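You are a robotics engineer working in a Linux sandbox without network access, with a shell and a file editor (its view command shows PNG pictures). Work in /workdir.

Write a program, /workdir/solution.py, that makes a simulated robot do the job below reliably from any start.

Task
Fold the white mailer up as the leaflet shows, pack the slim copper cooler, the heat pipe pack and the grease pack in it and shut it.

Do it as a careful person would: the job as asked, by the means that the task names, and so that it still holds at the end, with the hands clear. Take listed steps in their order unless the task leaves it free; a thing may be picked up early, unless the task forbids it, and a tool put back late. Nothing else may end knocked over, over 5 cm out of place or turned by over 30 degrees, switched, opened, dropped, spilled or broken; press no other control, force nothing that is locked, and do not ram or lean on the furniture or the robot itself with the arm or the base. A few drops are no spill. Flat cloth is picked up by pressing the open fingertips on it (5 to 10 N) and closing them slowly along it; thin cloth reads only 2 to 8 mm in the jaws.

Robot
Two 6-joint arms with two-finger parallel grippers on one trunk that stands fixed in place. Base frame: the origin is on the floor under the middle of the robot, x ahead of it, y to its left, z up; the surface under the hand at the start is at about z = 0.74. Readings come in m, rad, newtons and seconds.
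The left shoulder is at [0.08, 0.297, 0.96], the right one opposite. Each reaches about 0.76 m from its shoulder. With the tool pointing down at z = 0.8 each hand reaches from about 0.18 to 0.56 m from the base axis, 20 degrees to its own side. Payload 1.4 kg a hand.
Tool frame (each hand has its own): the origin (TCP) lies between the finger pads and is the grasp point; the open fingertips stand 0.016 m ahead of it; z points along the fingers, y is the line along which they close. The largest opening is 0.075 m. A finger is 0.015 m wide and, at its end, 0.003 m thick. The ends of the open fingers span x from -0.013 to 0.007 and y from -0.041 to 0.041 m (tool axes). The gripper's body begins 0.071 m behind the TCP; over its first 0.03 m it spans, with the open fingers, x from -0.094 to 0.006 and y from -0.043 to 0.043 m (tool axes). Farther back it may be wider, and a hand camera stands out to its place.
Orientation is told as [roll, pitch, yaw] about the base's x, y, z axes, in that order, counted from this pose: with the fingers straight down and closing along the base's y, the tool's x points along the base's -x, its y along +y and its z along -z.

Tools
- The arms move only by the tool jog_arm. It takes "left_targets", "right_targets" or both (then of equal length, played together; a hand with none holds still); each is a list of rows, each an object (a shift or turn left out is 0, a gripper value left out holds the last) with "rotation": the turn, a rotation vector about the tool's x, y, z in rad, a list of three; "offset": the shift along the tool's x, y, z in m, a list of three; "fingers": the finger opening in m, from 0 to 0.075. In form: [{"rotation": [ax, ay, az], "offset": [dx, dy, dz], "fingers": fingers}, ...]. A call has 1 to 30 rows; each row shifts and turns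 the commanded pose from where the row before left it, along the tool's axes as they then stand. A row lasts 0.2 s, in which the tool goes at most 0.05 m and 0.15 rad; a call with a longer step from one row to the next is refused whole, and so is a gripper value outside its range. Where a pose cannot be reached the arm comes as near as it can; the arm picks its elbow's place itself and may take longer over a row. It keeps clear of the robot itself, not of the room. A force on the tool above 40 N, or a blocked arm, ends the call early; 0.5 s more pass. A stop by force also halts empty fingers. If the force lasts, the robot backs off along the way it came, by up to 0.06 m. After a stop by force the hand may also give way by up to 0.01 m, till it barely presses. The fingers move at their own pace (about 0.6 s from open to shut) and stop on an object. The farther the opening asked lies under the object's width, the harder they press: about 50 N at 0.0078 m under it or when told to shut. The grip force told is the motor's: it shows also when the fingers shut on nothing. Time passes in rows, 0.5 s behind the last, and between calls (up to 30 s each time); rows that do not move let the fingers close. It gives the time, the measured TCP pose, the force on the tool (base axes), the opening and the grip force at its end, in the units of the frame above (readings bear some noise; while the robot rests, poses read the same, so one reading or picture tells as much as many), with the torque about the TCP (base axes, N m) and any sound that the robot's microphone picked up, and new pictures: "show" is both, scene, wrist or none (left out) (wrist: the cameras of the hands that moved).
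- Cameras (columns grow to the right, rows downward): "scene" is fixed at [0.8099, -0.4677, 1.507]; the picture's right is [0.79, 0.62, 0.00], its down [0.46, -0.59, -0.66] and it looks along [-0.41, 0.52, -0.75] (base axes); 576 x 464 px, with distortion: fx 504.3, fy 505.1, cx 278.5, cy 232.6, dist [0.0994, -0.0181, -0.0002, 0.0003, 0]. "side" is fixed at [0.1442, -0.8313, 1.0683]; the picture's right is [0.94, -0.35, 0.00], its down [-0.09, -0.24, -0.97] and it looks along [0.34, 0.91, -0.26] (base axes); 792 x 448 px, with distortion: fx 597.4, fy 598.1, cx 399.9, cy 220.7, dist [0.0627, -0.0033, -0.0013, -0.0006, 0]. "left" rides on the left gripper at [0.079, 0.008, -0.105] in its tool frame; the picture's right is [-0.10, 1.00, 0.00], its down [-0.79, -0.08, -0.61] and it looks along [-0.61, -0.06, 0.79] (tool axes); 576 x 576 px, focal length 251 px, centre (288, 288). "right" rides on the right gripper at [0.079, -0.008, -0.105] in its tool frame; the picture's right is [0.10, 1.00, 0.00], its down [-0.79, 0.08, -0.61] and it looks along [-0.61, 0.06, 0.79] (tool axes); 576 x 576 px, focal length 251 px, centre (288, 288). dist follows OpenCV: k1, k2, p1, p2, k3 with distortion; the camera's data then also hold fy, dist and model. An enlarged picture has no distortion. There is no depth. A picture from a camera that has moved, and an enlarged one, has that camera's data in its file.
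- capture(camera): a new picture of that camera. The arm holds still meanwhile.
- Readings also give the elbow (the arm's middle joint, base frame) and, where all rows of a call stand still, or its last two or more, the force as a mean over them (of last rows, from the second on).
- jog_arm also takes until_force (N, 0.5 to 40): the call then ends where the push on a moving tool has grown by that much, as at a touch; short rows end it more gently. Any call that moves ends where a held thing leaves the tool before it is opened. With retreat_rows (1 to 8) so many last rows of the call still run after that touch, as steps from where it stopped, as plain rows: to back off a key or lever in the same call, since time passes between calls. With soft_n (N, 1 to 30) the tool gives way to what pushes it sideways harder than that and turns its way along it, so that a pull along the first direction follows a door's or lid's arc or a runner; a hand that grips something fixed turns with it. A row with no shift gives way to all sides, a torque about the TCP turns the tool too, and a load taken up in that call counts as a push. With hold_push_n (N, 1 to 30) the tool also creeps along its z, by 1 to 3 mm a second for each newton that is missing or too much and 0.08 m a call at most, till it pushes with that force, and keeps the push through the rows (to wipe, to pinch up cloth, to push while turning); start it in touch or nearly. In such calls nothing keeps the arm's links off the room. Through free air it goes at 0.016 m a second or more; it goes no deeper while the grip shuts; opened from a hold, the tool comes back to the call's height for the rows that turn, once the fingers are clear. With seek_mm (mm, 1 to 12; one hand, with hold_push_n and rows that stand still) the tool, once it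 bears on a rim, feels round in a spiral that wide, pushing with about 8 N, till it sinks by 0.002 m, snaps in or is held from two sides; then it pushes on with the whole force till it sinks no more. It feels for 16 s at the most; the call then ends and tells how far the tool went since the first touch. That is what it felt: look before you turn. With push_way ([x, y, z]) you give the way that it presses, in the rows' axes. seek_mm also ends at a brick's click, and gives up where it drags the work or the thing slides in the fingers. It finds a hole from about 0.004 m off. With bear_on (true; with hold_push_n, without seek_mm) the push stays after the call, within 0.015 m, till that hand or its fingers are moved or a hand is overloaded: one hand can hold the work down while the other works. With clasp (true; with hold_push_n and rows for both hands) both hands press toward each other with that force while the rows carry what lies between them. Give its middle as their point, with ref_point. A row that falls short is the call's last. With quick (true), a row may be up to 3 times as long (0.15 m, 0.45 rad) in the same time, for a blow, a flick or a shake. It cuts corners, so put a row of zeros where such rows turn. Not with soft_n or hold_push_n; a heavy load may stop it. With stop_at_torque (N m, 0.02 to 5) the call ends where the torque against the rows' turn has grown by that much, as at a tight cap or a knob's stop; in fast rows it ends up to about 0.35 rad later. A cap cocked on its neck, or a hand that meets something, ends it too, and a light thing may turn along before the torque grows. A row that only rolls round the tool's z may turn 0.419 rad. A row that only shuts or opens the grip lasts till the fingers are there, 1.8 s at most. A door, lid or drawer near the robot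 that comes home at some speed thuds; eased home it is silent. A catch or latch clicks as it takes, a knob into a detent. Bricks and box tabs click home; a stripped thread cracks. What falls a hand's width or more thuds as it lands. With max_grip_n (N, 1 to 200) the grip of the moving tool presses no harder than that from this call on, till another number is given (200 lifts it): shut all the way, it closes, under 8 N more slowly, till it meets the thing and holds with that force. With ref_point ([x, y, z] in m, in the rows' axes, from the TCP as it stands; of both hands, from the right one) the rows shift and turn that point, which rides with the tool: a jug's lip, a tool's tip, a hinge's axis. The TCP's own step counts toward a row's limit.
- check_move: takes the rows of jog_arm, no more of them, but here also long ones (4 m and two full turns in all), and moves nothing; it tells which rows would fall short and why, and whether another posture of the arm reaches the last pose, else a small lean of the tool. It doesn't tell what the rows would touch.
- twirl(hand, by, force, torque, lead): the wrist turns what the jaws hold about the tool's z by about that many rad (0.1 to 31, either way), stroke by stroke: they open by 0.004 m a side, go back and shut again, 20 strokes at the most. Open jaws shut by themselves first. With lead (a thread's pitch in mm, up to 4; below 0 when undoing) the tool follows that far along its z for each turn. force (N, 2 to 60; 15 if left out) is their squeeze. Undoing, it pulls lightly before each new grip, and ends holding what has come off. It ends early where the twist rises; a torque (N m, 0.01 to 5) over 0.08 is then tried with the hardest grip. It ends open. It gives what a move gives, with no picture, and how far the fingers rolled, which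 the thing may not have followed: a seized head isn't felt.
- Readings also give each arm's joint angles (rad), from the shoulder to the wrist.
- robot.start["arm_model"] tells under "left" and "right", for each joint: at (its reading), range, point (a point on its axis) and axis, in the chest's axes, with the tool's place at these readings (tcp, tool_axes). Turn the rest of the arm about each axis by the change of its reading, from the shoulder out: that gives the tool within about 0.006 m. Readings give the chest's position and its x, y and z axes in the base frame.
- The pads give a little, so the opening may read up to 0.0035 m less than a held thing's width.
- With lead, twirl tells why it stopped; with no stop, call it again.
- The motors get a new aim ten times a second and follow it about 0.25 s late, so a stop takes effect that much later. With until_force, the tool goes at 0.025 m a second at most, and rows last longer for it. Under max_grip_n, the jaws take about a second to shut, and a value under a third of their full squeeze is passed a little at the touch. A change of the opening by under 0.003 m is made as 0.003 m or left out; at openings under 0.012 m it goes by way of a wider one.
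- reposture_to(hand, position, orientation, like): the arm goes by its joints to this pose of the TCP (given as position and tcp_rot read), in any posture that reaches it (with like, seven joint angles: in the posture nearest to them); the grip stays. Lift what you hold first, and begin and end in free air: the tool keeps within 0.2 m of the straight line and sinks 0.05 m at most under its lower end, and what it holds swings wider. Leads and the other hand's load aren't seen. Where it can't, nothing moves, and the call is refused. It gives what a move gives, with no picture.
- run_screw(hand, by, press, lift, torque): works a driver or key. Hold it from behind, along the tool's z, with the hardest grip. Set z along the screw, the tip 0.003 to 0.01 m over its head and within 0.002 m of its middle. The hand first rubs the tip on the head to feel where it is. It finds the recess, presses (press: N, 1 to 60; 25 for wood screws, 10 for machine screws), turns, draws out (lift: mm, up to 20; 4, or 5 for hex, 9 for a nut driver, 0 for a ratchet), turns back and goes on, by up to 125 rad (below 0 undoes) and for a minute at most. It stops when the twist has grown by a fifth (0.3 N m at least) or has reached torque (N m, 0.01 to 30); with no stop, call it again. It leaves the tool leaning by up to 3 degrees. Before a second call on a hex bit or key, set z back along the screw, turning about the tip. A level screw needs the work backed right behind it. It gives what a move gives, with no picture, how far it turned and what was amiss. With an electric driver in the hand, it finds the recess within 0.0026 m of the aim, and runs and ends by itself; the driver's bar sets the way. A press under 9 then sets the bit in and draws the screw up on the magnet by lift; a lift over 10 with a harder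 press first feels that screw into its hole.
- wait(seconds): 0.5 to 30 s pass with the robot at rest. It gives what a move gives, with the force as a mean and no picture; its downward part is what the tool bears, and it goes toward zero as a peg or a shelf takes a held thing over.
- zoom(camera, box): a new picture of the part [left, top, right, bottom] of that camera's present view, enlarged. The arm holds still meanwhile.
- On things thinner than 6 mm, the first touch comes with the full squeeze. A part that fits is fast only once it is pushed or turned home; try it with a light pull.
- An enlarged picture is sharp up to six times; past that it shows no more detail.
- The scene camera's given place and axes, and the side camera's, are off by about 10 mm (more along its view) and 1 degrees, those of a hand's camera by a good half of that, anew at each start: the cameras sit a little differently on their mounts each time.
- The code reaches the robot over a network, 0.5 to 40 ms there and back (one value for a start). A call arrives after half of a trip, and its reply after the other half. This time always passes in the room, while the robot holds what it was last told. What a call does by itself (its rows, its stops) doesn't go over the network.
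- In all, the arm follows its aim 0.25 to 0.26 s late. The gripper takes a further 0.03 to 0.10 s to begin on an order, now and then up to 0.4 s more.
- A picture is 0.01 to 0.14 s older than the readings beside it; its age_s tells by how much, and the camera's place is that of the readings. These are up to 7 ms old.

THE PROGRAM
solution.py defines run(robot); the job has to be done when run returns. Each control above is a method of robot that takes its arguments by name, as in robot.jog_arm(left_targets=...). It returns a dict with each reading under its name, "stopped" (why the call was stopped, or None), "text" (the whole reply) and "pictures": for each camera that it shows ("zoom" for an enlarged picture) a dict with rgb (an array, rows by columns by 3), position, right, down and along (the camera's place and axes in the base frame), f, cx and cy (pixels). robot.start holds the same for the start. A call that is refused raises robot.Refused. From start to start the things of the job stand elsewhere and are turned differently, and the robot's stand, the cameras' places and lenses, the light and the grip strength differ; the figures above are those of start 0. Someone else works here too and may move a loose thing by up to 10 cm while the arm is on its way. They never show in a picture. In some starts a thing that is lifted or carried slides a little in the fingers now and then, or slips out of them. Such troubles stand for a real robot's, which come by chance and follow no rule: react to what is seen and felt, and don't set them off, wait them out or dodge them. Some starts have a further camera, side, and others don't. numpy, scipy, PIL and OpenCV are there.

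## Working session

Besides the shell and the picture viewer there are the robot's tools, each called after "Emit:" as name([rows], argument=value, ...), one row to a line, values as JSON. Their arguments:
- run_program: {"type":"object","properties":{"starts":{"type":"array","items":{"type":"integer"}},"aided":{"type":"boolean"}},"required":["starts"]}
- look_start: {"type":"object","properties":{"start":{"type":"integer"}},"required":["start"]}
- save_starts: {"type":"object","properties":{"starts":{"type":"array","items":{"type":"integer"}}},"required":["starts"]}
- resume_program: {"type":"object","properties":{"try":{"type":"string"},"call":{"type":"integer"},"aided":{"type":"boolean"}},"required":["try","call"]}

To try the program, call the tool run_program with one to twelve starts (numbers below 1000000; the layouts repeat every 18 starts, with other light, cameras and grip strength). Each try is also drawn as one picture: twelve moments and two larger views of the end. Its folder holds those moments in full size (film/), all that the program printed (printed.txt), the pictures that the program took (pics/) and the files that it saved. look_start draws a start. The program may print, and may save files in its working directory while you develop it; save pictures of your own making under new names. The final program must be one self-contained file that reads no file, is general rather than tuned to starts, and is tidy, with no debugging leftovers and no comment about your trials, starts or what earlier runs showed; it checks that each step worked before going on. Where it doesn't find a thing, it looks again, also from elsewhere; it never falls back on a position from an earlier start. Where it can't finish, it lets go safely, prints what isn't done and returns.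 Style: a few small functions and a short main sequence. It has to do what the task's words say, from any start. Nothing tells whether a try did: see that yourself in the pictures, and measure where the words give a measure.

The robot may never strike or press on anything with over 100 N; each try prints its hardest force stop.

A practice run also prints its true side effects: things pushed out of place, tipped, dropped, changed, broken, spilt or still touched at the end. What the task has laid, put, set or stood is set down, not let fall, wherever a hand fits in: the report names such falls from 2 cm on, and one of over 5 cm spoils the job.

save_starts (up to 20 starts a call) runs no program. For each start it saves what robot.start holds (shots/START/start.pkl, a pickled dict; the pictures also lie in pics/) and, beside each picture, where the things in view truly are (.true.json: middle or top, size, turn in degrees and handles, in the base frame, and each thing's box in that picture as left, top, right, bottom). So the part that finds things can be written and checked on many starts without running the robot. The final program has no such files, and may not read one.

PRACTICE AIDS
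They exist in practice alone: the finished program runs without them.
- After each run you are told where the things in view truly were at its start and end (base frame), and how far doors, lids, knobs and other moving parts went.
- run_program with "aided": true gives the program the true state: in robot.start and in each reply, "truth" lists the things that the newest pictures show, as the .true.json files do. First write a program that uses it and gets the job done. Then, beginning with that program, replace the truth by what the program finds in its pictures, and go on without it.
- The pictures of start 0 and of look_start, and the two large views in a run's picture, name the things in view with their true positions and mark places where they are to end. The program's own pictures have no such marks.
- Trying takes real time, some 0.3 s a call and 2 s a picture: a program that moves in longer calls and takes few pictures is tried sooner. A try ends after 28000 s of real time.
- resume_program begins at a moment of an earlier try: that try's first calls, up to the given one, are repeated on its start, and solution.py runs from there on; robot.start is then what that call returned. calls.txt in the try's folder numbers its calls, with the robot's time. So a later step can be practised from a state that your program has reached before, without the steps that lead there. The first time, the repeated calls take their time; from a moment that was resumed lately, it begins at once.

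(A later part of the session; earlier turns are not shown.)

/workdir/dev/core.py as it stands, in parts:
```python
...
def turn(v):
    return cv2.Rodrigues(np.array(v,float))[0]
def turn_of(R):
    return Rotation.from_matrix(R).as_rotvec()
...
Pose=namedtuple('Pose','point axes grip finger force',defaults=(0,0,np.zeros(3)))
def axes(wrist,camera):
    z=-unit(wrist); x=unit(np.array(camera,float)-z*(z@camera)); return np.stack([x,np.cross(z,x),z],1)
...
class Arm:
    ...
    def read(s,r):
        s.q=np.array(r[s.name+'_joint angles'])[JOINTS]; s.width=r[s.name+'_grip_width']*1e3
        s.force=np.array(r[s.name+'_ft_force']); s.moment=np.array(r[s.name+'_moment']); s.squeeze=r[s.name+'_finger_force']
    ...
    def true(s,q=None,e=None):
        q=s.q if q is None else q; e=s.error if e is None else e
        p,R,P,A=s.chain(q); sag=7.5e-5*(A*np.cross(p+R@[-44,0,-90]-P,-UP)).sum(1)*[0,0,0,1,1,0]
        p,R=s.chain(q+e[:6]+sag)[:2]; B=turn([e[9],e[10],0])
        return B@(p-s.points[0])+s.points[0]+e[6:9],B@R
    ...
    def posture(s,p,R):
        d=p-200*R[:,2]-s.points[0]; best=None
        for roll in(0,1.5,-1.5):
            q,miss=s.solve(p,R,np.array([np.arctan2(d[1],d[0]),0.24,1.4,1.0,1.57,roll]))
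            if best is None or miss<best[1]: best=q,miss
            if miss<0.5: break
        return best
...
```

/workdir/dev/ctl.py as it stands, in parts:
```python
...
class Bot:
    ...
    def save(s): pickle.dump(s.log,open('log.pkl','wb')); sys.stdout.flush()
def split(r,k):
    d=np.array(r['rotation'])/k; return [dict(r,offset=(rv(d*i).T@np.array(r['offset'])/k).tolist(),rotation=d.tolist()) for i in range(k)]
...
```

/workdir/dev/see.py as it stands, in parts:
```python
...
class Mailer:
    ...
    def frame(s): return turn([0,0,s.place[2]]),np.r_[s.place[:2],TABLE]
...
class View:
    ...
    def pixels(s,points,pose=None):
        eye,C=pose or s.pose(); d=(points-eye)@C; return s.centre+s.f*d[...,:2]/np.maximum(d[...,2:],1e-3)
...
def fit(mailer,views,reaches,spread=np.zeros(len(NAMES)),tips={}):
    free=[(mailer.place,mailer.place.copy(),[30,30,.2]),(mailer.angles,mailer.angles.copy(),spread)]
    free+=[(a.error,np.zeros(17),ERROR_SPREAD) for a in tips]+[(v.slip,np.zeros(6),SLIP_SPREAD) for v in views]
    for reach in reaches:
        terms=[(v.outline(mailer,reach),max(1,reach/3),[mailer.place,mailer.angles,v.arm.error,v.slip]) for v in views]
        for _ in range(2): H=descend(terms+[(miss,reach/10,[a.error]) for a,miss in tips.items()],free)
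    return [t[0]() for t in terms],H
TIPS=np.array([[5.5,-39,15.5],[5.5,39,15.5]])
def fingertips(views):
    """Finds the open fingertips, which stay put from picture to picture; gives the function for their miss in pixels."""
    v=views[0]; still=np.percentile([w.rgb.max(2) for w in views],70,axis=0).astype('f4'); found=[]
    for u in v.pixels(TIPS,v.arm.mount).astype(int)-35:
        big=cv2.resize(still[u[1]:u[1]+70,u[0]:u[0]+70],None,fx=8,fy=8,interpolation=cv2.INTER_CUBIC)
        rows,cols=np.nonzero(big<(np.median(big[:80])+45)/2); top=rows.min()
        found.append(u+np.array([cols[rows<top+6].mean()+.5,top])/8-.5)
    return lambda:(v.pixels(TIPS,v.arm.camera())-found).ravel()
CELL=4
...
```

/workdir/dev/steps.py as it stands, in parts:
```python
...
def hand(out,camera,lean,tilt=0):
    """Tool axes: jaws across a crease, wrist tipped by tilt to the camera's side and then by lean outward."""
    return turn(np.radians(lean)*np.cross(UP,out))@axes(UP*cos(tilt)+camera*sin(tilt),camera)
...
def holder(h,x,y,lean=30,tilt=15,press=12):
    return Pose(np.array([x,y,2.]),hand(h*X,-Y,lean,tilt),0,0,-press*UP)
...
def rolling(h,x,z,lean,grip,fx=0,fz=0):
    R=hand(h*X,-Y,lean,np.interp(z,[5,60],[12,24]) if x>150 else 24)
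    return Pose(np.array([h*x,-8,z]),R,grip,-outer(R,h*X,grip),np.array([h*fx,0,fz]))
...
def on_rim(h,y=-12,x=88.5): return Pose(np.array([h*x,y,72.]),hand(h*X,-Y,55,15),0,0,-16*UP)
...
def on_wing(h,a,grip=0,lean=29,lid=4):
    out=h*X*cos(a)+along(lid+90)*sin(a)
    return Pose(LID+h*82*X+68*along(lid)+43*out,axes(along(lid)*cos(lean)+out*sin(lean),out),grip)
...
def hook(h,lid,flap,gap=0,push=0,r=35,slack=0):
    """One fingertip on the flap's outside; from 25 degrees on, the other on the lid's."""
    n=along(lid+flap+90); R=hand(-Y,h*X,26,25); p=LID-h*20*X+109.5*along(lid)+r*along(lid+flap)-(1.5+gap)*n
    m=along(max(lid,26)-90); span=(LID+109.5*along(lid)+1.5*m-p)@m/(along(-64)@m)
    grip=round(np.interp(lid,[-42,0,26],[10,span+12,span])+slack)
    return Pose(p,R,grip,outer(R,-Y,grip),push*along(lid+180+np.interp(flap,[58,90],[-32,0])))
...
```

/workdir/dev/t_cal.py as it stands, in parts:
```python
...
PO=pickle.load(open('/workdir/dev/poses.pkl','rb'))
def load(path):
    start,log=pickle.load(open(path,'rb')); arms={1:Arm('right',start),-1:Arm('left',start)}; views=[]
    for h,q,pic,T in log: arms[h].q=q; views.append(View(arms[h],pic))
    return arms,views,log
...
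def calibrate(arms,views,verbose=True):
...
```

View /workdir/pics/m.png

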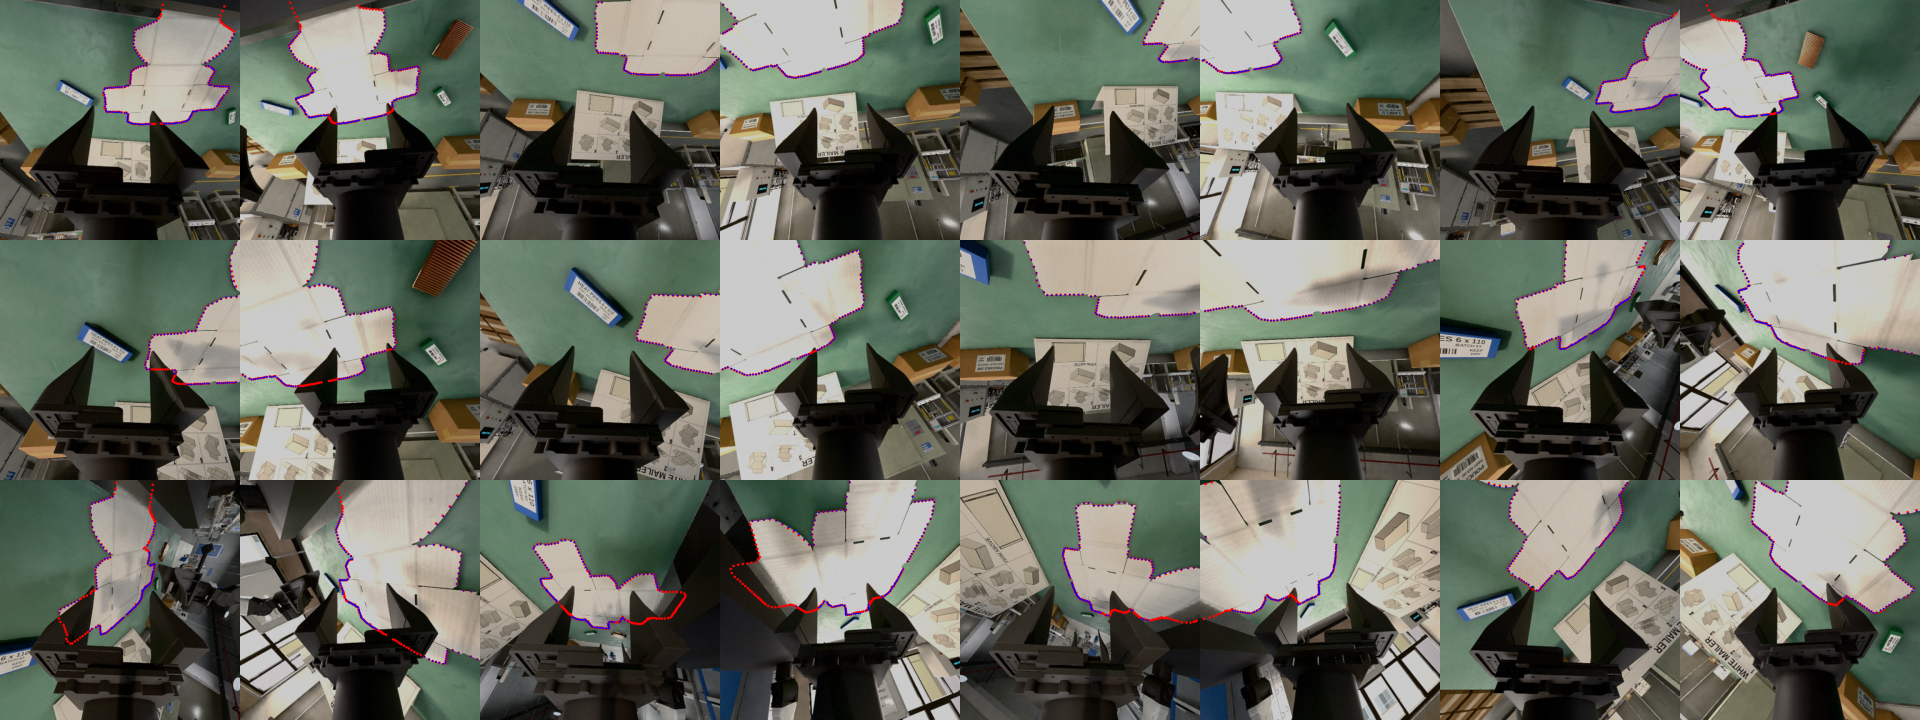

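Emit:
run_program(starts=[4,0,7,9,12,3])

```text
start 4: the program ran to its end; ended at 40 s after 60 calls; force stops 0; side effects: none; picture: runs/072_start4/film.png
truly, at the start (base frame, m): white mailer middle [0.359, 0.013, 0.741], turned -90.0 degrees; slim copper cooler middle [0.464, 0.322, 0.748], turned 128.0 degrees; white mailer inside top [0.363, 0.013, 0.743], turned -90.0 degrees; heat pipe pack middle [0.448, -0.297, 0.748], turned -32.0 degrees; grease pack middle [0.633, 0.233, 0.748], turned -173.0 degrees; white mailer right outer wall middle [0.358, -0.115, 0.741], turned to -0.0 degrees (shut 90.0, open 0.0); white mailer right front ear middle [0.269, -0.101, 0.741], turned to -0.0 degrees (shut 90.0, open 0.0); white mailer right wall top middle [0.358, -0.152, 0.741], turned to 0.0 degrees (shut 90.0, open 0.0); white mailer right inner wall middle [0.358, -0.189, 0.741], turned to 0.0 degrees (shut 90.0, open 0.0); white mailer right back ear middle [0.448, -0.103, 0.741], turned to 0.0 degrees (shut 90.0, open 0.0); white mailer front wall middle [0.269, 0.014, 0.741], turned to 0.0 degrees (shut 90.0, open 0.0); white mailer back wall middle [0.45, 0.012, 0.741], turned to -0.0 degrees (shut 90.0, open 0.0); white mailer right lid wing middle [0.538, -0.096, 0.741], turned to 0.0 degrees (shut 90.0, open 0.0); white mailer left front ear middle [0.271, 0.129, 0.741], turned to -0.0 degrees (shut 90.0, open 0.0); white mailer lid middle [0.539, 0.011, 0.741], turned to -0.0 degrees (shut 90.0, open 0.0); white mailer left outer wall middle [0.361, 0.14, 0.741], turned to -0.0 degrees (shut 90.0, open 0.0)
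truly, at the end (base frame, m): white mailer middle [0.359, 0.013, 0.741], turned -90.0 degrees; slim copper cooler middle [0.464, 0.322, 0.748], turned 128.0 degrees; white mailer inside top [0.363, 0.013, 0.743], turned -90.0 degrees; heat pipe pack middle [0.448, -0.297, 0.748], turned -32.0 degrees; grease pack middle [0.633, 0.233, 0.748], turned -173.0 degrees; white mailer left outer wall middle [0.361, 0.14, 0.741], turned to -0.0 degrees (shut 90.0, open 0.0); white mailer right outer wall middle [0.358, -0.115, 0.741], turned to -0.0 degrees (shut 90.0, open 0.0); white mailer right wall top middle [0.358, -0.152, 0.741], turned to 0.0 degrees (shut 90.0, open 0.0); white mailer left back ear middle [0.45, 0.127, 0.741], turned to 0.0 degrees (shut 90.0, open 0.0); white mailer left wall top middle [0.361, 0.178, 0.741], turned to 0.0 degrees (shut 90.0, open 0.0); white mailer right back ear middle [0.448, -0.103, 0.741], turned to 0.0 degrees (shut 90.0, open 0.0); white mailer right inner wall middle [0.358, -0.189, 0.741], turned to 0.0 degrees (shut 90.0, open 0.0); white mailer left inner wall middle [0.361, 0.215, 0.741], turned to 0.0 degrees (shut 90.0, open 0.0); white mailer left front ear middle [0.271, 0.129, 0.741], turned to -0.0 degrees (shut 90.0, open 0.0); white mailer back wall middle [0.45, 0.012, 0.741], turned to -0.0 degrees (shut 90.0, open 0.0); white mailer right front ear middle [0.269, -0.101, 0.741], turned to -0.0 degrees (shut 90.0, open 0.0)
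truly, parts that move: white mailer right outer wall turns from 90 (shut) to 0 (open) degrees: -0 at the start, -0 to -0 on the way, -0 at the end; white mailer right front ear turns from 90 (shut) to 0 (open) degrees: -0 at the start, -0 to -0 on the way, -0 at the end; white mailer right wall top turns from 90 (shut) to 0 (open) degrees: 0 at the start, 0 to 0 on the way, 0 at the end; white mailer right inner wall turns from 90 (shut) to 0 (open) degrees: 0 at the start, 0 to 0 on the way, 0 at the end; white mailer right back ear turns from 90 (shut) to 0 (open) degrees: 0 at the start, 0 to 0 on the way, 0 at the end; white mailer front wall turns from 90 (shut) to 0 (open) degrees: 0 at the start, 0 to 0 on the way, 0 at the end; white mailer back wall turns from 90 (shut) to 0 (open) degrees: -0 at the start, -0 to -0 on the way, -0 at the end; white mailer right lid wing turns from 90 (shut) to 0 (open) degrees: 0 at the start, 0 to 0 on the way, 0 at the end

start 0: the program ran to its end; ended at 39 s after 60 calls; force stops 0; side effects: none; picture: runs/072_start0/film.png
truly, at the start (base frame, m): white mailer middle [0.306, 0.029, 0.741], turned -98.0 degrees; slim copper cooler middle [0.273, 0.392, 0.748], turned -38.0 degrees; white mailer inside top [0.31, 0.028, 0.743], turned -98.0 degrees; heat pipe pack middle [0.433, -0.296, 0.748], turned 123.0 degrees; grease pack middle [0.486, 0.25, 0.748], turned -15.0 degrees; white mailer left inner wall middle [0.335, 0.228, 0.741], turned to 0.0 degrees (shut 90.0, open 0.0); white mailer left wall top middle [0.33, 0.192, 0.741], turned to 0.0 degrees (shut 90.0, open 0.0); white mailer left outer wall middle [0.325, 0.155, 0.741], turned to -0.0 degrees (shut 90.0, open 0.0);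 white mailer left back ear middle [0.411, 0.129, 0.741], turned to 0.0 degrees (shut 90.0, open 0.0); white mailer left front ear middle [0.235, 0.156, 0.741], turned to -0.0 degrees (shut 90.0, open 0.0); white mailer right outer wall middle [0.287, -0.097, 0.741], turned to -0.0 degrees (shut 90.0, open 0.0); white mailer right front ear middle [0.201, -0.072, 0.741], turned to -0.0 degrees (shut 90.0, open 0.0); white mailer right wall top middle [0.282, -0.134, 0.741], turned to 0.0 degrees (shut 90.0, open 0.0); white mailer right inner wall middle [0.277, -0.171, 0.741], turned to 0.0 degrees (shut 90.0, open 0.0); white mailer right back ear middle [0.377, -0.098, 0.741], turned to 0.0 degrees (shut 90.0, open 0.0); white mailer front wall middle [0.217, 0.042, 0.741], turned to 0.0 degrees (shut 90.0, open 0.0)
truly, at the end (base frame, m): white mailer middle [0.306, 0.029, 0.741], turned -98.0 degrees; slim copper cooler middle [0.273, 0.392, 0.748], turned -38.0 degrees; white mailer inside top [0.31, 0.028, 0.743], turned -98.0 degrees; heat pipe pack middle [0.433, -0.296, 0.748], turned 123.0 degrees; grease pack middle [0.486, 0.25, 0.748], turned -15.0 degrees; white mailer right back ear middle [0.377, -0.098, 0.741], turned to 0.0 degrees (shut 90.0, open 0.0); white mailer left back ear middle [0.411, 0.129, 0.741], turned to 0.0 degrees (shut 90.0, open 0.0); white mailer right lid wing middle [0.468, -0.104, 0.741], turned to 0.0 degrees (shut 90.0, open 0.0); white mailer left outer wall middle [0.325, 0.155, 0.741], turned to -0.0 degrees (shut 90.0, open 0.0); white mailer left wall top middle [0.33, 0.192, 0.741], turned to 0.0 degrees (shut 90.0, open 0.0); white mailer left lid wing middle [0.499, 0.108, 0.741], turned to 0.0 degrees (shut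 90.0, open 0.0); white mailer right outer wall middle [0.287, -0.097, 0.741], turned to -0.0 degrees (shut 90.0, open 0.0); white mailer right wall top middle [0.282, -0.134, 0.741], turned to 0.0 degrees (shut 90.0, open 0.0); white mailer back wall middle [0.396, 0.015, 0.741], turned to -0.0 degrees (shut 90.0, open 0.0); white mailer left inner wall middle [0.335, 0.228, 0.741], turned to 0.0 degrees (shut 90.0, open 0.0); white mailer right inner wall middle [0.277, -0.171, 0.741], turned to 0.0 degrees (shut 90.0, open 0.0)
truly, parts that move: white mailer left inner wall turns from 90 (shut) to 0 (open) degrees: 0 at the start, 0 to 0 on the way, 0 at the end; white mailer left wall top turns from 90 (shut) to 0 (open) degrees: 0 at the start, 0 to 0 on the way, 0 at the end; white mailer left outer wall turns from 90 (shut) to 0 (open) degrees: -0 at the start, -0 to -0 on the way, -0 at the end; white mailer left back ear turns from 90 (shut) to 0 (open) degrees: 0 at the start, 0 to 0 on the way, 0 at the end; white mailer left front ear turns from 90 (shut) to 0 (open) degrees: -0 at the start, -0 to -0 on the way, -0 at the end; white mailer right outer wall turns from 90 (shut) to 0 (open) degrees: -0 at the start, -0 to -0 on the way, -0 at the end; white mailer right front ear turns from 90 (shut) to 0 (open) degrees: -0 at the start, -0 to -0 on the way, -0 at the end; white mailer right wall top turns from 90 (shut) to 0 (open) degrees: 0 at the start, 0 to 0 on the way, 0 at the end

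start 7: the program ran to its end; ended at 38 s after 60 calls; force stops 0; side effects: none; picture: runs/072_start7/film.png
truly, at the start (base frame, m): white mailer middle [0.42, -0.009, 0.741], turned -144.0 degrees; slim copper cooler middle [0.383, 0.181, 0.748], turned 0.0 degrees; white mailer inside top [0.423, -0.012, 0.743], turned -144.0 degrees; heat pipe pack middle [0.46, -0.437, 0.748], turned -154.0 degrees; grease pack middle [0.464, 0.262, 0.748], turned -36.0 degrees; white mailer right wall top middle [0.287, -0.106, 0.741], turned to 0.0 degrees (shut 90.0, open 0.0); white mailer right outer wall middle [0.317, -0.084, 0.741], turned to -0.0 degrees (shut 90.0, open 0.0); white mailer right inner wall middle [0.257, -0.127, 0.741], turned to 0.0 degrees (shut 90.0, open 0.0); white mailer right back ear middle [0.379, -0.149, 0.741], turned to 0.0 degrees (shut 90.0, open 0.0); white mailer front wall middle [0.367, 0.064, 0.741], turned to 0.0 degrees (shut 90.0, open 0.0); white mailer right front ear middle [0.275, -0.004, 0.741], turned to -0.0 degrees (shut 90.0, open 0.0); white mailer right lid wing middle [0.438, -0.217, 0.741], turned to 0.0 degrees (shut 90.0, open 0.0); white mailer back wall middle [0.473, -0.083, 0.741], turned to -0.0 degrees (shut 90.0, open 0.0); white mailer left front ear middle [0.461, 0.131, 0.741], turned to -0.0 degrees (shut 90.0, open 0.0); white mailer lid middle [0.525, -0.155, 0.741], turned to -0.0 degrees (shut 90.0, open 0.0); white mailer left outer wall middle [0.524, 0.066, 0.741], turned to -0.0 degrees (shut 90.0, open 0.0)
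truly, at the end (base frame, m): white mailer middle [0.42, -0.009, 0.741], turned -144.0 degrees; slim copper cooler middle [0.383, 0.181, 0.748], turned 0.0 degrees; white mailer inside top [0.423, -0.012, 0.743], turned -144.0 degrees; heat pipe pack middle [0.46, -0.437, 0.748], turned -154.0 degrees; grease pack middle [0.464, 0.262, 0.748], turned -36.0 degrees; white mailer right back ear middle [0.379, -0.149, 0.741], turned to 0.0 degrees (shut 90.0, open 0.0); white mailer left front ear middle [0.461, 0.131, 0.741], turned to -0.0 degrees (shut 90.0, open 0.0); white mailer front wall middle [0.367, 0.064, 0.741], turned to 0.0 degrees (shut 90.0, open 0.0); white mailer right outer wall middle [0.317, -0.084, 0.741], turned to -0.0 degrees (shut 90.0, open 0.0); white mailer back wall middle [0.473, -0.083, 0.741], turned to -0.0 degrees (shut 90.0, open 0.0); white mailer right lid wing middle [0.438, -0.217, 0.741], turned to 0.0 degrees (shut 90.0, open 0.0); white mailer right wall top middle [0.287, -0.106, 0.741], turned to 0.0 degrees (shut 90.0, open 0.0); white mailer lid middle [0.525, -0.155, 0.741], turned to -0.0 degrees (shut 90.0, open 0.0); white mailer right inner wall middle [0.257, -0.127, 0.741], turned to 0.0 degrees (shut 90.0, open 0.0); white mailer left outer wall middle [0.524, 0.066, 0.741], turned to -0.0 degrees (shut 90.0, open 0.0); white mailer left wall top middle [0.554, 0.087, 0.741], turned to 0.0 degrees (shut 90.0, open 0.0)
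truly, parts that move: white mailer right wall top turns from 90 (shut) to 0 (open) degrees: 0 at the start, 0 to 0 on the way, 0 at the end; white mailer right outer wall turns from 90 (shut) to 0 (open) degrees: -0 at the start, -0 to -0 on the way, -0 at the end; white mailer right inner wall turns from 90 (shut) to 0 (open) degrees: 0 at the start, 0 to 0 on the way, 0 at the end; white mailer right back ear turns from 90 (shut) to 0 (open) degrees: 0 at the start, 0 to 0 on the way, 0 at the end; white mailer front wall turns from 90 (shut) to 0 (open) degrees: 0 at the start, 0 to 0 on the way, 0 at the end; white mailer right front ear turns from 90 (shut) to 0 (open) degrees: -0 at the start, -0 to -0 on the way, -0 at the end; white mailer right lid wing turns from 90 (shut) to 0 (open) degrees: 0 at the start, 0 to 0 on the way, 0 at the end; white mailer back wall turns from 90 (shut) to 0 (open) degrees: -0 at the start, -0 to -0 on the way, -0 at the end

start 9: the program ran to its end; ended at 40 s after 60 calls; force stops 0; side effects: none; picture: runs/072_start9/film.png
truly, at the start (base frame, m): white mailer middle [0.435, 0.132, 0.741], turned 150.0 degrees; slim copper cooler middle [0.475, 0.448, 0.748], turned -98.0 degrees; white mailer inside top [0.433, 0.128, 0.743], turned 150.0 degrees; heat pipe pack middle [0.307, -0.225, 0.748], turned 76.0 degrees; grease pack middle [0.294, 0.363, 0.748], turned 178.0 degrees; white mailer right lid wing middle [0.252, 0.031, 0.741], turned to 0.0 degrees (shut 90.0, open 0.0); white mailer lid middle [0.345, -0.023, 0.741], turned to -0.0 degrees (shut 90.0, open 0.0); white mailer tuck flap middle [0.302, -0.097, 0.741], turned to -0.0 degrees (shut 90.0, open 0.0); white mailer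 right back ear middle [0.291, 0.113, 0.741], turned to 0.0 degrees (shut 90.0, open 0.0); white mailer back wall middle [0.39, 0.054, 0.741], turned to -0.0 degrees (shut 90.0, open 0.0); white mailer right front ear middle [0.381, 0.267, 0.741], turned to -0.0 degrees (shut 90.0, open 0.0); white mailer right inner wall middle [0.261, 0.233, 0.741], turned to 0.0 degrees (shut 90.0, open 0.0); white mailer right wall top middle [0.293, 0.215, 0.741], turned to 0.0 degrees (shut 90.0, open 0.0); white mailer left lid wing middle [0.438, -0.077, 0.741], turned to 0.0 degrees (shut 90.0, open 0.0); white mailer right outer wall middle [0.325, 0.196, 0.741], turned to -0.0 degrees (shut 90.0, open 0.0); white mailer left back ear middle [0.49, -0.003, 0.741], turned to 0.0 degrees (shut 90.0, open 0.0)
truly, at the end (base frame, m): white mailer middle [0.435, 0.132, 0.741], turned 150.0 degrees; slim copper cooler middle [0.475, 0.448, 0.748], turned -98.0 degrees; white mailer inside top [0.433, 0.128, 0.743], turned 150.0 degrees; heat pipe pack middle [0.307, -0.225, 0.748], turned 76.0 degrees; grease pack middle [0.294, 0.363, 0.748], turned 178.0 degrees; white mailer left lid wing middle [0.438, -0.077, 0.741], turned to 0.0 degrees (shut 90.0, open 0.0); white mailer back wall middle [0.39, 0.054, 0.741], turned to -0.0 degrees (shut 90.0, open 0.0); white mailer tuck flap middle [0.302, -0.097, 0.741], turned to -0.0 degrees (shut 90.0, open 0.0); white mailer right outer wall middle [0.325, 0.196, 0.741], turned to -0.0 degrees (shut 90.0, open 0.0); white mailer right back ear middle [0.291, 0.113, 0.741], turned to 0.0 degrees (shut 90.0, open 0.0); white mailer lid middle [0.345, -0.023, 0.741], turned to -0.0 degrees (shut 90.0, open 0.0); white mailer front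 wall middle [0.481, 0.21, 0.741], turned to 0.0 degrees (shut 90.0, open 0.0); white mailer right wall top middle [0.293, 0.215, 0.741], turned to 0.0 degrees (shut 90.0, open 0.0); white mailer right front ear middle [0.381, 0.267, 0.741], turned to -0.0 degrees (shut 90.0, open 0.0); white mailer left back ear middle [0.49, -0.003, 0.741], turned to 0.0 degrees (shut 90.0, open 0.0); white mailer left outer wall middle [0.545, 0.068, 0.741], turned to -0.0 degrees (shut 90.0, open 0.0)
truly, parts that move: white mailer right lid wing turns from 90 (shut) to 0 (open) degrees: 0 at the start, 0 to 0 on the way, 0 at the end; white mailer lid turns from 90 (shut) to 0 (open) degrees: -0 at the start, -0 to -0 on the way, -0 at the end; white mailer tuck flap turns from 90 (shut) to 0 (open) degrees: -0 at the start, -0 to -0 on the way, -0 at the end; white mailer right back ear turns from 90 (shut) to 0 (open) degrees: 0 at the start, 0 to 0 on the way, 0 at the end; white mailer back wall turns from 90 (shut) to 0 (open) degrees: -0 at the start, -0 to -0 on the way, -0 at the end; white mailer right front ear turns from 90 (shut) to 0 (open) degrees: -0 at the start, -0 to -0 on the way, -0 at the end; white mailer right inner wall turns from 90 (shut) to 0 (open) degrees: 0 at the start, 0 to 0 on the way, 0 at the end; white mailer right wall top turns from 90 (shut) to 0 (open) degrees: 0 at the start, 0 to 0 on the way, 0 at the end

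start 12: the program ran to its end; ended at 39 s after 60 calls; force stops 0; side effects: none; picture: runs/072_start12/film.png
truly, at the start (base frame, m): white mailer middle [0.473, -0.092, 0.741], turned 5.0 degrees; slim copper cooler middle [0.35, 0.232, 0.748], turned 120.0 degrees; white mailer inside top [0.473, -0.088, 0.743], turned 5.0 degrees; heat pipe pack middle [0.487, -0.336, 0.748], turned 19.0 degrees; grease pack middle [0.586, 0.291, 0.748], turned -166.0 degrees; white mailer left wall top middle [0.309, -0.106, 0.741], turned to -0.0 degrees (shut 90.0, open 0.0); white mailer left outer wall middle [0.346, -0.103, 0.741], turned to -0.0 degrees (shut 90.0, open 0.0); white mailer left inner wall middle [0.272, -0.109, 0.741], turned to -0.0 degrees (shut 90.0, open 0.0); white mailer left lid wing middle [0.352, 0.078, 0.741], turned to 0.0 degrees (shut 90.0, open 0.0); white mailer left front ear middle [0.366, -0.19, 0.741], turned to -0.0 degrees (shut 90.0, open 0.0); white mailer left back ear middle [0.351, -0.013, 0.741], turned to 0.0 degrees (shut 90.0, open 0.0); white mailer lid middle [0.459, 0.087, 0.741], turned to -0.0 degrees (shut 90.0, open 0.0); white mailer tuck flap middle [0.452, 0.172, 0.741], turned to -0.0 degrees (shut 90.0, open 0.0); white mailer front wall middle [0.48, -0.182, 0.741], turned to 0.0 degrees (shut 90.0, open 0.0); white mailer back wall middle [0.466, -0.002, 0.741], turned to -0.0 degrees (shut 90.0, open 0.0); white mailer right lid wing middle [0.565, 0.095, 0.741], turned to 0.0 degrees (shut 90.0, open 0.0)
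truly, at the end (base frame, m): white mailer middle [0.473, -0.092, 0.741], turned 5.0 degrees; slim copper cooler middle [0.35, 0.232, 0.748], turned 120.0 degrees; white mailer inside top [0.473, -0.088, 0.743], turned 5.0 degrees; heat pipe pack middle [0.487, -0.336, 0.748], turned 19.0 degrees; grease pack middle [0.586, 0.291, 0.748], turned -166.0 degrees; white mailer left lid wing middle [0.352, 0.078, 0.741], turned to 0.0 degrees (shut 90.0, open 0.0); white mailer left outer wall middle [0.346, -0.103, 0.741], turned to -0.0 degrees (shut 90.0, open 0.0); white mailer tuck flap middle [0.452, 0.172, 0.741], turned to -0.0 degrees (shut 90.0, open 0.0); white mailer lid middle [0.459, 0.087, 0.741], turned to -0.0 degrees (shut 90.0, open 0.0); white mailer left front ear middle [0.366, -0.19, 0.741], turned to -0.0 degrees (shut 90.0, open 0.0); white mailer left wall top middle [0.309, -0.106, 0.741], turned to -0.0 degrees (shut 90.0, open 0.0); white mailer front wall middle [0.48, -0.182, 0.741], turned to 0.0 degrees (shut 90.0, open 0.0); white mailer left back ear middle [0.351, -0.013, 0.741], turned to 0.0 degrees (shut 90.0, open 0.0); white mailer left inner wall middle [0.272, -0.109, 0.741], turned to -0.0 degrees (shut 90.0, open 0.0); white mailer back wall middle [0.466, -0.002, 0.741], turned to -0.0 degrees (shut 90.0, open 0.0); white mailer right lid wing middle [0.565, 0.095, 0.741], turned to 0.0 degrees (shut 90.0, open 0.0)
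truly, parts that move: white mailer left wall top turns from 90 (shut) to 0 (open) degrees: -0 at the start, -0 to -0 on the way, -0 at the end; white mailer left outer wall turns from 90 (shut) to 0 (open) degrees: -0 at the start, -0 to -0 on the way, -0 at the end; white mailer left inner wall turns from 90 (shut) to 0 (open) degrees: -0 at the start, -0 to -0 on the way, -0 at the end; white mailer left lid wing turns from 90 (shut) to 0 (open) degrees: 0 at the start, 0 to 0 on the way, 0 at the end; white mailer left front ear turns from 90 (shut) to 0 (open) degrees: -0 at the start, -0 to -0 on the way, -0 at the end; white mailer left back ear turns from 90 (shut) to 0 (open) degrees: 0 at the start, 0 to 0 on the way, 0 at the end; white mailer lid turns from 90 (shut) to 0 (open) degrees: -0 at the start, -0 to -0 on the way, -0 at the end; white mailer tuck flap turns from 90 (shut) to 0 (open) degrees: -0 at the start, -0 to -0 on the way, -0 at the end

start 3: the program ran to its end; ended at 38 s after 60 calls; force stops 0; side effects: none; picture: runs/072_start3/film.png
truly, at the start (base frame, m): white mailer middle [0.456, -0.01, 0.741], turned -116.0 degrees; slim copper cooler middle [0.63, 0.434, 0.748], turned 148.0 degrees; white mailer inside top [0.46, -0.012, 0.743], turned -116.0 degrees; heat pipe pack middle [0.641, -0.262, 0.748], turned -97.0 degrees; grease pack middle [0.441, 0.235, 0.748], turned -49.0 degrees; white mailer right front ear middle [0.326, -0.075, 0.741], turned to -0.0 degrees (shut 90.0, open 0.0); white mailer right outer wall middle [0.401, -0.125, 0.741], turned to -0.0 degrees (shut 90.0, open 0.0); white mailer right wall top middle [0.384, -0.158, 0.741], turned to 0.0 degrees (shut 90.0, open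 0.0); white mailer right inner wall middle [0.368, -0.191, 0.741], turned to 0.0 degrees (shut 90.0, open 0.0); white mailer front wall middle [0.375, 0.029, 0.741], turned to 0.0 degrees (shut 90.0, open 0.0); white mailer right back ear middle [0.486, -0.153, 0.741], turned to 0.0 degrees (shut 90.0, open 0.0); white mailer left front ear middle [0.427, 0.132, 0.741], turned to -0.0 degrees (shut 90.0, open 0.0); white mailer back wall middle [0.538, -0.05, 0.741], turned to -0.0 degrees (shut 90.0, open 0.0); white mailer right lid wing middle [0.571, -0.185, 0.741], turned to 0.0 degrees (shut 90.0, open 0.0); white mailer left outer wall middle [0.512, 0.105, 0.741], turned to -0.0 degrees (shut 90.0, open 0.0); white mailer left wall top middle [0.528, 0.138, 0.741], turned to 0.0 degrees (shut 90.0, open 0.0)
truly, at the end (base frame, m): white mailer middle [0.456, -0.01, 0.741], turned -116.0 degrees; slim copper cooler middle [0.63, 0.434, 0.748], turned 148.0 degrees; white mailer inside top [0.46, -0.012, 0.743], turned -116.0 degrees; heat pipe pack middle [0.641, -0.262, 0.748], turned -97.0 degrees; grease pack middle [0.441, 0.235, 0.748], turned -49.0 degrees; white mailer right outer wall middle [0.401, -0.125, 0.741], turned to -0.0 degrees (shut 90.0, open 0.0); white mailer left front ear middle [0.427, 0.132, 0.741], turned to -0.0 degrees (shut 90.0, open 0.0); white mailer right wall top middle [0.384, -0.158, 0.741], turned to 0.0 degrees (shut 90.0, open 0.0); white mailer right inner wall middle [0.368, -0.191, 0.741], turned to 0.0 degrees (shut 90.0, open 0.0); white mailer right front ear middle [0.326, -0.075, 0.741], turned to -0.0 degrees (shut 90.0, open 0.0); white mailer front wall middle [0.375, 0.029, 0.741], turned to 0.0 degrees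 (shut 90.0, open 0.0); white mailer right back ear middle [0.486, -0.153, 0.741], turned to 0.0 degrees (shut 90.0, open 0.0); white mailer left outer wall middle [0.512, 0.105, 0.741], turned to -0.0 degrees (shut 90.0, open 0.0); white mailer left wall top middle [0.528, 0.138, 0.741], turned to 0.0 degrees (shut 90.0, open 0.0); white mailer left inner wall middle [0.545, 0.171, 0.741], turned to 0.0 degrees (shut 90.0, open 0.0); white mailer back wall middle [0.538, -0.05, 0.741], turned to -0.0 degrees (shut 90.0, open 0.0)
truly, parts that move: white mailer right front ear turns from 90 (shut) to 0 (open) degrees: -0 at the start, -0 to -0 on the way, -0 at the end; white mailer right outer wall turns from 90 (shut) to 0 (open) degrees: -0 at the start, -0 to -0 on the way, -0 at the end; white mailer right wall top turns from 90 (shut) to 0 (open) degrees: 0 at the start, 0 to 0 on the way, 0 at the end; white mailer right inner wall turns from 90 (shut) to 0 (open) degrees: 0 at the start, 0 to 0 on the way, 0 at the end; white mailer front wall turns from 90 (shut) to 0 (open) degrees: 0 at the start, 0 to 0 on the way, 0 at the end; white mailer right back ear turns from 90 (shut) to 0 (open) degrees: 0 at the start, 0 to 0 on the way, 0 at the end; white mailer left front ear turns from 90 (shut) to 0 (open) degrees: -0 at the start, -0 to -0 on the way, -0 at the end; white mailer back wall turns from 90 (shut) to 0 (open) degrees: -0 at the start, -0 to -0 on the way, -0 at the end
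```

```bash
cd /workdir; python3 dev/t_cal.py runs/072_start*/log.pkl
```

```text
0 [306.   29.  -98.4]
search 0.96 [308.  36. 258.] fit [307.1  28.4 261.6] t 2 6
   right [-0.3 -0.3  0.9 -0.  -0.7 -2.7] [ 4.6  1.8 -2.3] [-0.2 -0.6] [-7.   1.2  6.2] [ 0.1 -0.4  0.5] tips [  0.   -0.  -24.5  25.6]
      in [184, 88, 73, 142, 71, 65, 65, 134, 154, 166, 140, 112] rms 0.37 slip [0.6 0.5 0.4 1.2 1.2 1.2] level 0.20
   left [-0.1  0.4  0.5 -2.   0.1  0.4] [-4.9 -1.5 -1.2] [ 0.1 -1.1] [0.9 0.6 2.9] [ 0.3 -0.2  0.3] tips [ 0.  -0.1 -2.  -0.1]
      in [184, 98, 77, 161, 67, 84, 69, 107, 128, 121, 115, 121] rms 0.35 slip [0.5 0.5 0.2 0.8 1.1 1.1] level 0.23
12 [473.  -92.    4.7]
search 1.0 [ 464. -108.    0.] fit [481.  -88.5   5.1] t 2 6
   right [-0.4  0.2  1.3 -3.1 -2.1 -5.1] [2.3 3.9 1.2] [-0.4 -1.1] [-5.3  1.1  5.7] [-0.4 -0.3  0.6] tips [ 0.1 -0.   2.2 16.2]
      in [164, 126, 104, 171, 116, 96, 110, 152, 133, 135, 140, 162] rms 0.35 slip [0.6 0.4 0.4 1.2 1.4 1.1] level 0.19
   left [-0.2  0.3  0.4 -2.5  1.1 -2.2] [-3.2 -4.5  0.5] [ 0.3 -0.8] [1.7 3.1 5.1] [-0.4  0.3 -0.2] tips [ 0.1  0.  -1.2 -0.1]
      in [166, 128, 101, 141, 83, 75, 108, 146, 110, 146, 129, 155] rms 0.37 slip [0.4 0.4 0.3 1.1 1.2 0.8] level 0.21
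3 [ 456.   -10.  -115.9]
search 1.25 [456. -12. 246.] fit [458.6  -9.2 244.2] t 2 6
   right [-0.2  0.2  0.6 -1.6 -0.5  0.9] [-0.8  0.7 -1.6] [-0.1 -1. ] [4.6 0.9 6.9] [ 0.5 -0.4 -0.1] tips [ 1.7 -0.1 -0.  -0. ]
      in [186, 166, 124, 167, 112, 110, 120, 160, 118, 138, 164, 196] rms 0.37 slip [0.5 0.4 0.2 1.2 1.2 0.8] level 0.19
   left [-0.2  0.2 -0.  -0.   0.1  0.3] [ 1.  -0.8 -0.4] [ 0.3 -0.6] [-0.4 -3.6 -3. ] [ 0.2  0.8 -0.3] tips [ 0.3  0.1 -0.2  2. ]
      in [152, 156, 102, 130, 74, 66, 113, 90, 48, 108, 116, 156] rms 0.32 slip [0.2 0.4 0.2 1.1 1.3 0.9] level 0.16
4 [359.   13.  -90.5]
search 0.88 [384.  16. -90.] fit [344.7  13.7 -90.5] t 2 7
   right [-0.4  0.4  1.2  1.8 -1.4 -1. ] [-0.9  0.5 -2.2] [-0.3 -1.2] [-0.7  0.7 -0.4] [ 0.3 -0.2  0.2] tips [ 1.  -0.1 -1.  -0. ]
      in [187, 114, 99, 159, 72, 71, 98, 118, 123, 125, 156, 140] rms 0.42 slip [0.6 0.6 0.4 0.8 1.4 0.9] level 0.18
   left [-0.5 -0.2  0.7  3.2 -1.  -1.4] [ 1.5 -0.1 -3.6] [ 0.1 -0.3] [-3.8 -0.3  7.8] [ 0.6 -0.7  1. ] tips [-0.  -0.1 -8.7 24.4]
      in [187, 117, 107, 159, 91, 71, 98, 106, 121, 132, 146, 149] rms 0.40 slip [0.6 0.5 0.4 1.  1.4 1.1] level 0.18
7 [ 420.    -9.  -144.1]
search 1.05 [420. -16. 216.] fit [424.8  -9.8 216. ] t 2 6
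   right [-0.3 -0.2  1.  -3.  -0.2 -3.3] [-4.3  2.6  0.8] [-0.2 -0.7] [-3.6  1.7  2.5] [0.7 0.1 0.2] tips [ 0.2 -0.  -0.2  0. ]
      in [178, 145, 113, 193, 124, 108, 110, 134, 153, 138, 145, 150] rms 0.34 slip [0.5 0.5 0.4 1.3 1.3 0.8] level 0.22
   left [-0.5 -0.   0.5 -0.6 -0.8 -1.2] [ 4.2 -2.8  1.6] [ 0.5 -0.4] [-0.9  1.1 -1.4] [0.4 0.9 0.6] tips [ 1.2  0.  -0.   2.6]
      in [174, 124, 84, 107, 62, 73, 92, 93, 57, 90, 120, 148] rms 0.32 slip [0.2 0.3 0.2 1.1 1.4 1.1] level 0.25
9 [435.  132.  149.8]
search 0.84 [432. 144. 150.] fit [440.5 128.4 149.7] t 2 6
   right [-0.6 -0.1  0.2 -3.6 -0.4 -0.1] [-8.8  1.4  0.7] [-0.3 -0.3] [-7.5 -2.8  0.7] [ 0.   0.1 -0.8] tips [ 2.6  0.  -0.  -0. ]
      in [169, 89, 70, 128, 63, 64, 72, 98, 96, 112, 141, 115] rms 0.36 slip [0.3 0.4 0.2 0.8 1.5 0.7] level 0.18
   left [-1.  -0.1  1.  -0.2 -3.2  0.2] [ 8.5 -0.9 -2.5] [ 0.3 -0.9] [-0.8  1.9 -3.6] [0.3 0.4 0.3] tips [-0.1 -0.1 -1.7 -0. ]
      in [193, 114, 91, 193, 112, 78, 86, 108, 136, 128, 137, 128] rms 0.35 slip [0.4 0.5 0.5 1.1 1.3 0.9] level 0.19
```

```bash
cd /workdir; cat > dev/t_tip.py <<'EOF'
from t_cal import *
T=[]
for f in sorted(glob.glob('/workdir/runs/07[12]*/log.pkl'))[:4]:
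    arms,views,log=load(f); row=[]
    for a in arms.values():
        V=[v for v in views if v.arm is a]; still=np.percentile([w.rgb for w in V],90,axis=0).astype('f4')
        for u in V[0].pixels(TIPS,a.mount).astype(int):
            row.append(cv2.resize(np.clip(still[u[1]-22:u[1]+22,u[0]-22:u[0]+22]*1.,0,255).astype('u1'),None,fx=6,fy=6,interpolation=cv2.INTER_CUBIC))
    T.append(np.hstack(row))
Image.fromarray(np.vstack(T)).save('/workdir/pics/m.png')
EOF
cd dev; python3 t_tip.py
```

```text
(no output)
```

View /workdir/pics/m.png

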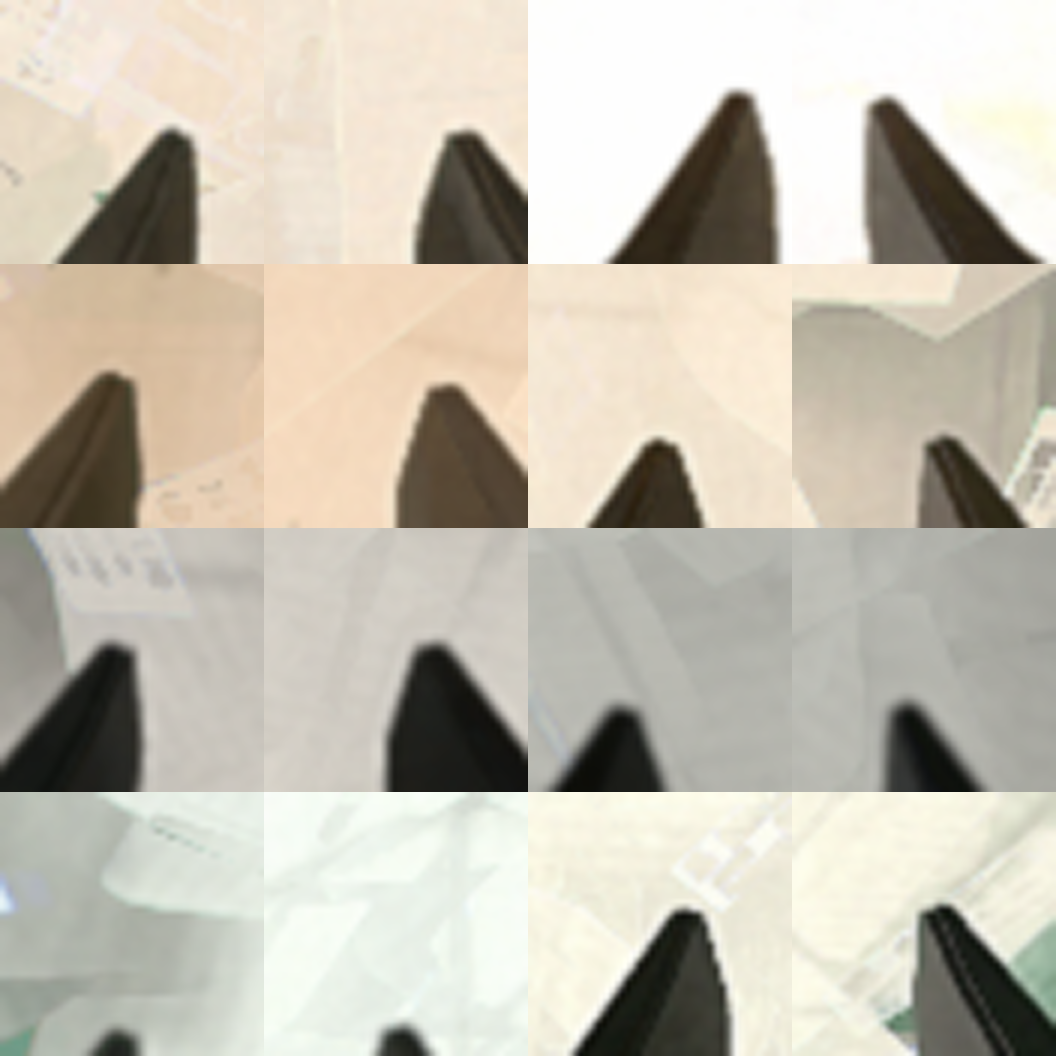

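```bash
cd /workdir/dev; python3 - <<'EOF'
s=open('see.py').read()
old=s[s.index("    v=views[0]; still="):s.index("    return lambda:(v.pixels(TIPS")]
s=s.replace(old,"""    v=views[0]; still=np.percentile([w.rgb.mean(2) for w in views],90,axis=0).astype('f4'); found=[]
    for u in v.pixels(TIPS,v.arm.mount).astype(int)-40:
        big=cv2.resize(still[u[1]:u[1]+90,u[0]:u[0]+80],None,fx=8,fy=8,interpolation=cv2.INTER_CUBIC)
        _,blobs,stats,_=cv2.connectedComponentsWithStats((big<(np.median(big[:320])+np.percentile(big,2))/2).astype('u1'))
        rows,cols=np.nonzero(blobs==1+stats[1:,4].argmax()); top=rows.min()
        found.append(u+np.array([cols[rows<top+12].mean()+.5,top])/8-.5)
""").replace("(miss,reach/10,[a.error])","(miss,max(.7,reach/4),[a.error])")
open('see.py','w').write(s)
EOF
cat > t_cmp.py <<'EOF'
from t_cal import *
import see
from steps import *
for f in sorted(glob.glob('/workdir/runs/07[12]*/log.pkl')):
    arms,views,log=load(f); m=calibrate(arms,views,False); s=int(f.split('start')[1].split('/')[0])
    print(s,*[fingertips([v for v in views if v.arm is a])() for a in arms.values()],*[a.error[11:14] for a in arms.values()])
    if s==4:
        c=pickle.load(open('cal4.pkl','rb')); x,y,yaw=PO[4]; M0,o0=turn([0,0,yaw]),np.array([x*1e3,y*1e3,740]); M,o=m.frame()
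        for h,a in arms.items():
            e=c[a.name].copy(); e[6:9]*=1e3; e[11:14]*=1e3
            for P in(holder(h,h*25,35,15,15),rolling(h,238,0,5,0),rolling(h,238,0,50,0),on_rim(h),on_wing(h,0),on_wing(h,150),hook(h,30,100),Pose(np.array([70,-125,0]),hand(-Y,h*X,5),0)):
                R=M@P.axes; q,_=a.posture(o+M@P.point-R@[1,0,16],R); p1,R1=a.true(q,e); print('   ',h,M0.T@(p1+R1@[1,0,16]-o0)-P.point,np.degrees(turn_of(M0.T@R1@P.axes.T)))
EOF
python3 t_cmp.py
```

```text
11 [ 1.6  0.   0.1 -0.3] [ 0.1 -0.2 -1.  -1.3] [-3.1 -4.1  2.7] [  7.8  -0.5 -21. ]
0 [ 1.2 -0.3 -0.1 -0.3] [ 0.4 -0.8 -1.1 -0.3] [-7.  -0.6  6.5] [ 0.8 -0.1  2.9]
12 [ 1.7 -0.9  0.1 -0.2] [ 0.3 -0.1 -0.7 -0.3] [-5.2 -0.9  5.7] [1.8 3.1 5.1]
3 [ 0.7 -0.7 -0.3 -0.8] [ 0.3  0.3 -0.3  1.3] [4.6 1.7 7. ] [-0.1 -3.  -3.4]
4 [ 2.  -0.5 -0.1 -0.4] [ 0.1 -0.9 -0.3 -0.1] [-0.9 -0.2 -0.7] [-3.9 -1.4  7.9]
    1 [ 1.5 -1.9  0.7] [ 0.3 -0.3  0.3]
    1 [ 2.7 -1.3  1. ] [ 0.2 -0.6  0.4]
    1 [ 2.8 -2.2 -0.3] [ 0.1 -0.9  0.4]
    1 [ 1.8 -1.7  0.2] [ 0.3 -0.5  0.1]
    1 [ 1.5 -0.7  0.3] [ 0.3 -0.4  0.4]
    1 [ 0.8 -1.   0.9] [ 0.1 -0.2  0.5]
    1 [ 1.2 -1.4  1.7] [0.2 0.  0.2]
    1 [ 1.3 -1.8  1.7] [0.2 0.1 0.5]
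    -1 [-0.  -1.9  0.9] [ 0.  0. -0.]
    -1 [-1.2  0.   1.1] [ 0.   0.3 -0.1]
    -1 [-1.1 -0.8  0.4] [-0.5  0.6 -0.4]
    -1 [-0.7 -1.4  0.8] [-0.3  0.2 -0.2]
    -1 [-0.3 -0.4  0.2] [-0.1  0.3 -0.1]
    -1 [ 0.3 -0.2  0.8] [ 0.4 -0.1 -0.3]
    -1 [-0.8 -2.   1.2] [-0.1 -0.3 -0. ]
    -1 [-1.2 -3.4  1.7] [ 0.1 -0.2 -0.1]
7 [ 0.4 -0.3 -0.3  0.1] [ 0.6  0.2 -0.3  1.8] [-3.4  1.6  2.1] [-1.1  1.7 -1.3]
9 [ 2.4  0.1 -0.  -0.5] [ 0.  -1.7 -0.8 -0.3] [-7.5 -2.9  0.8] [-1.1  0.5 -3.8]
```

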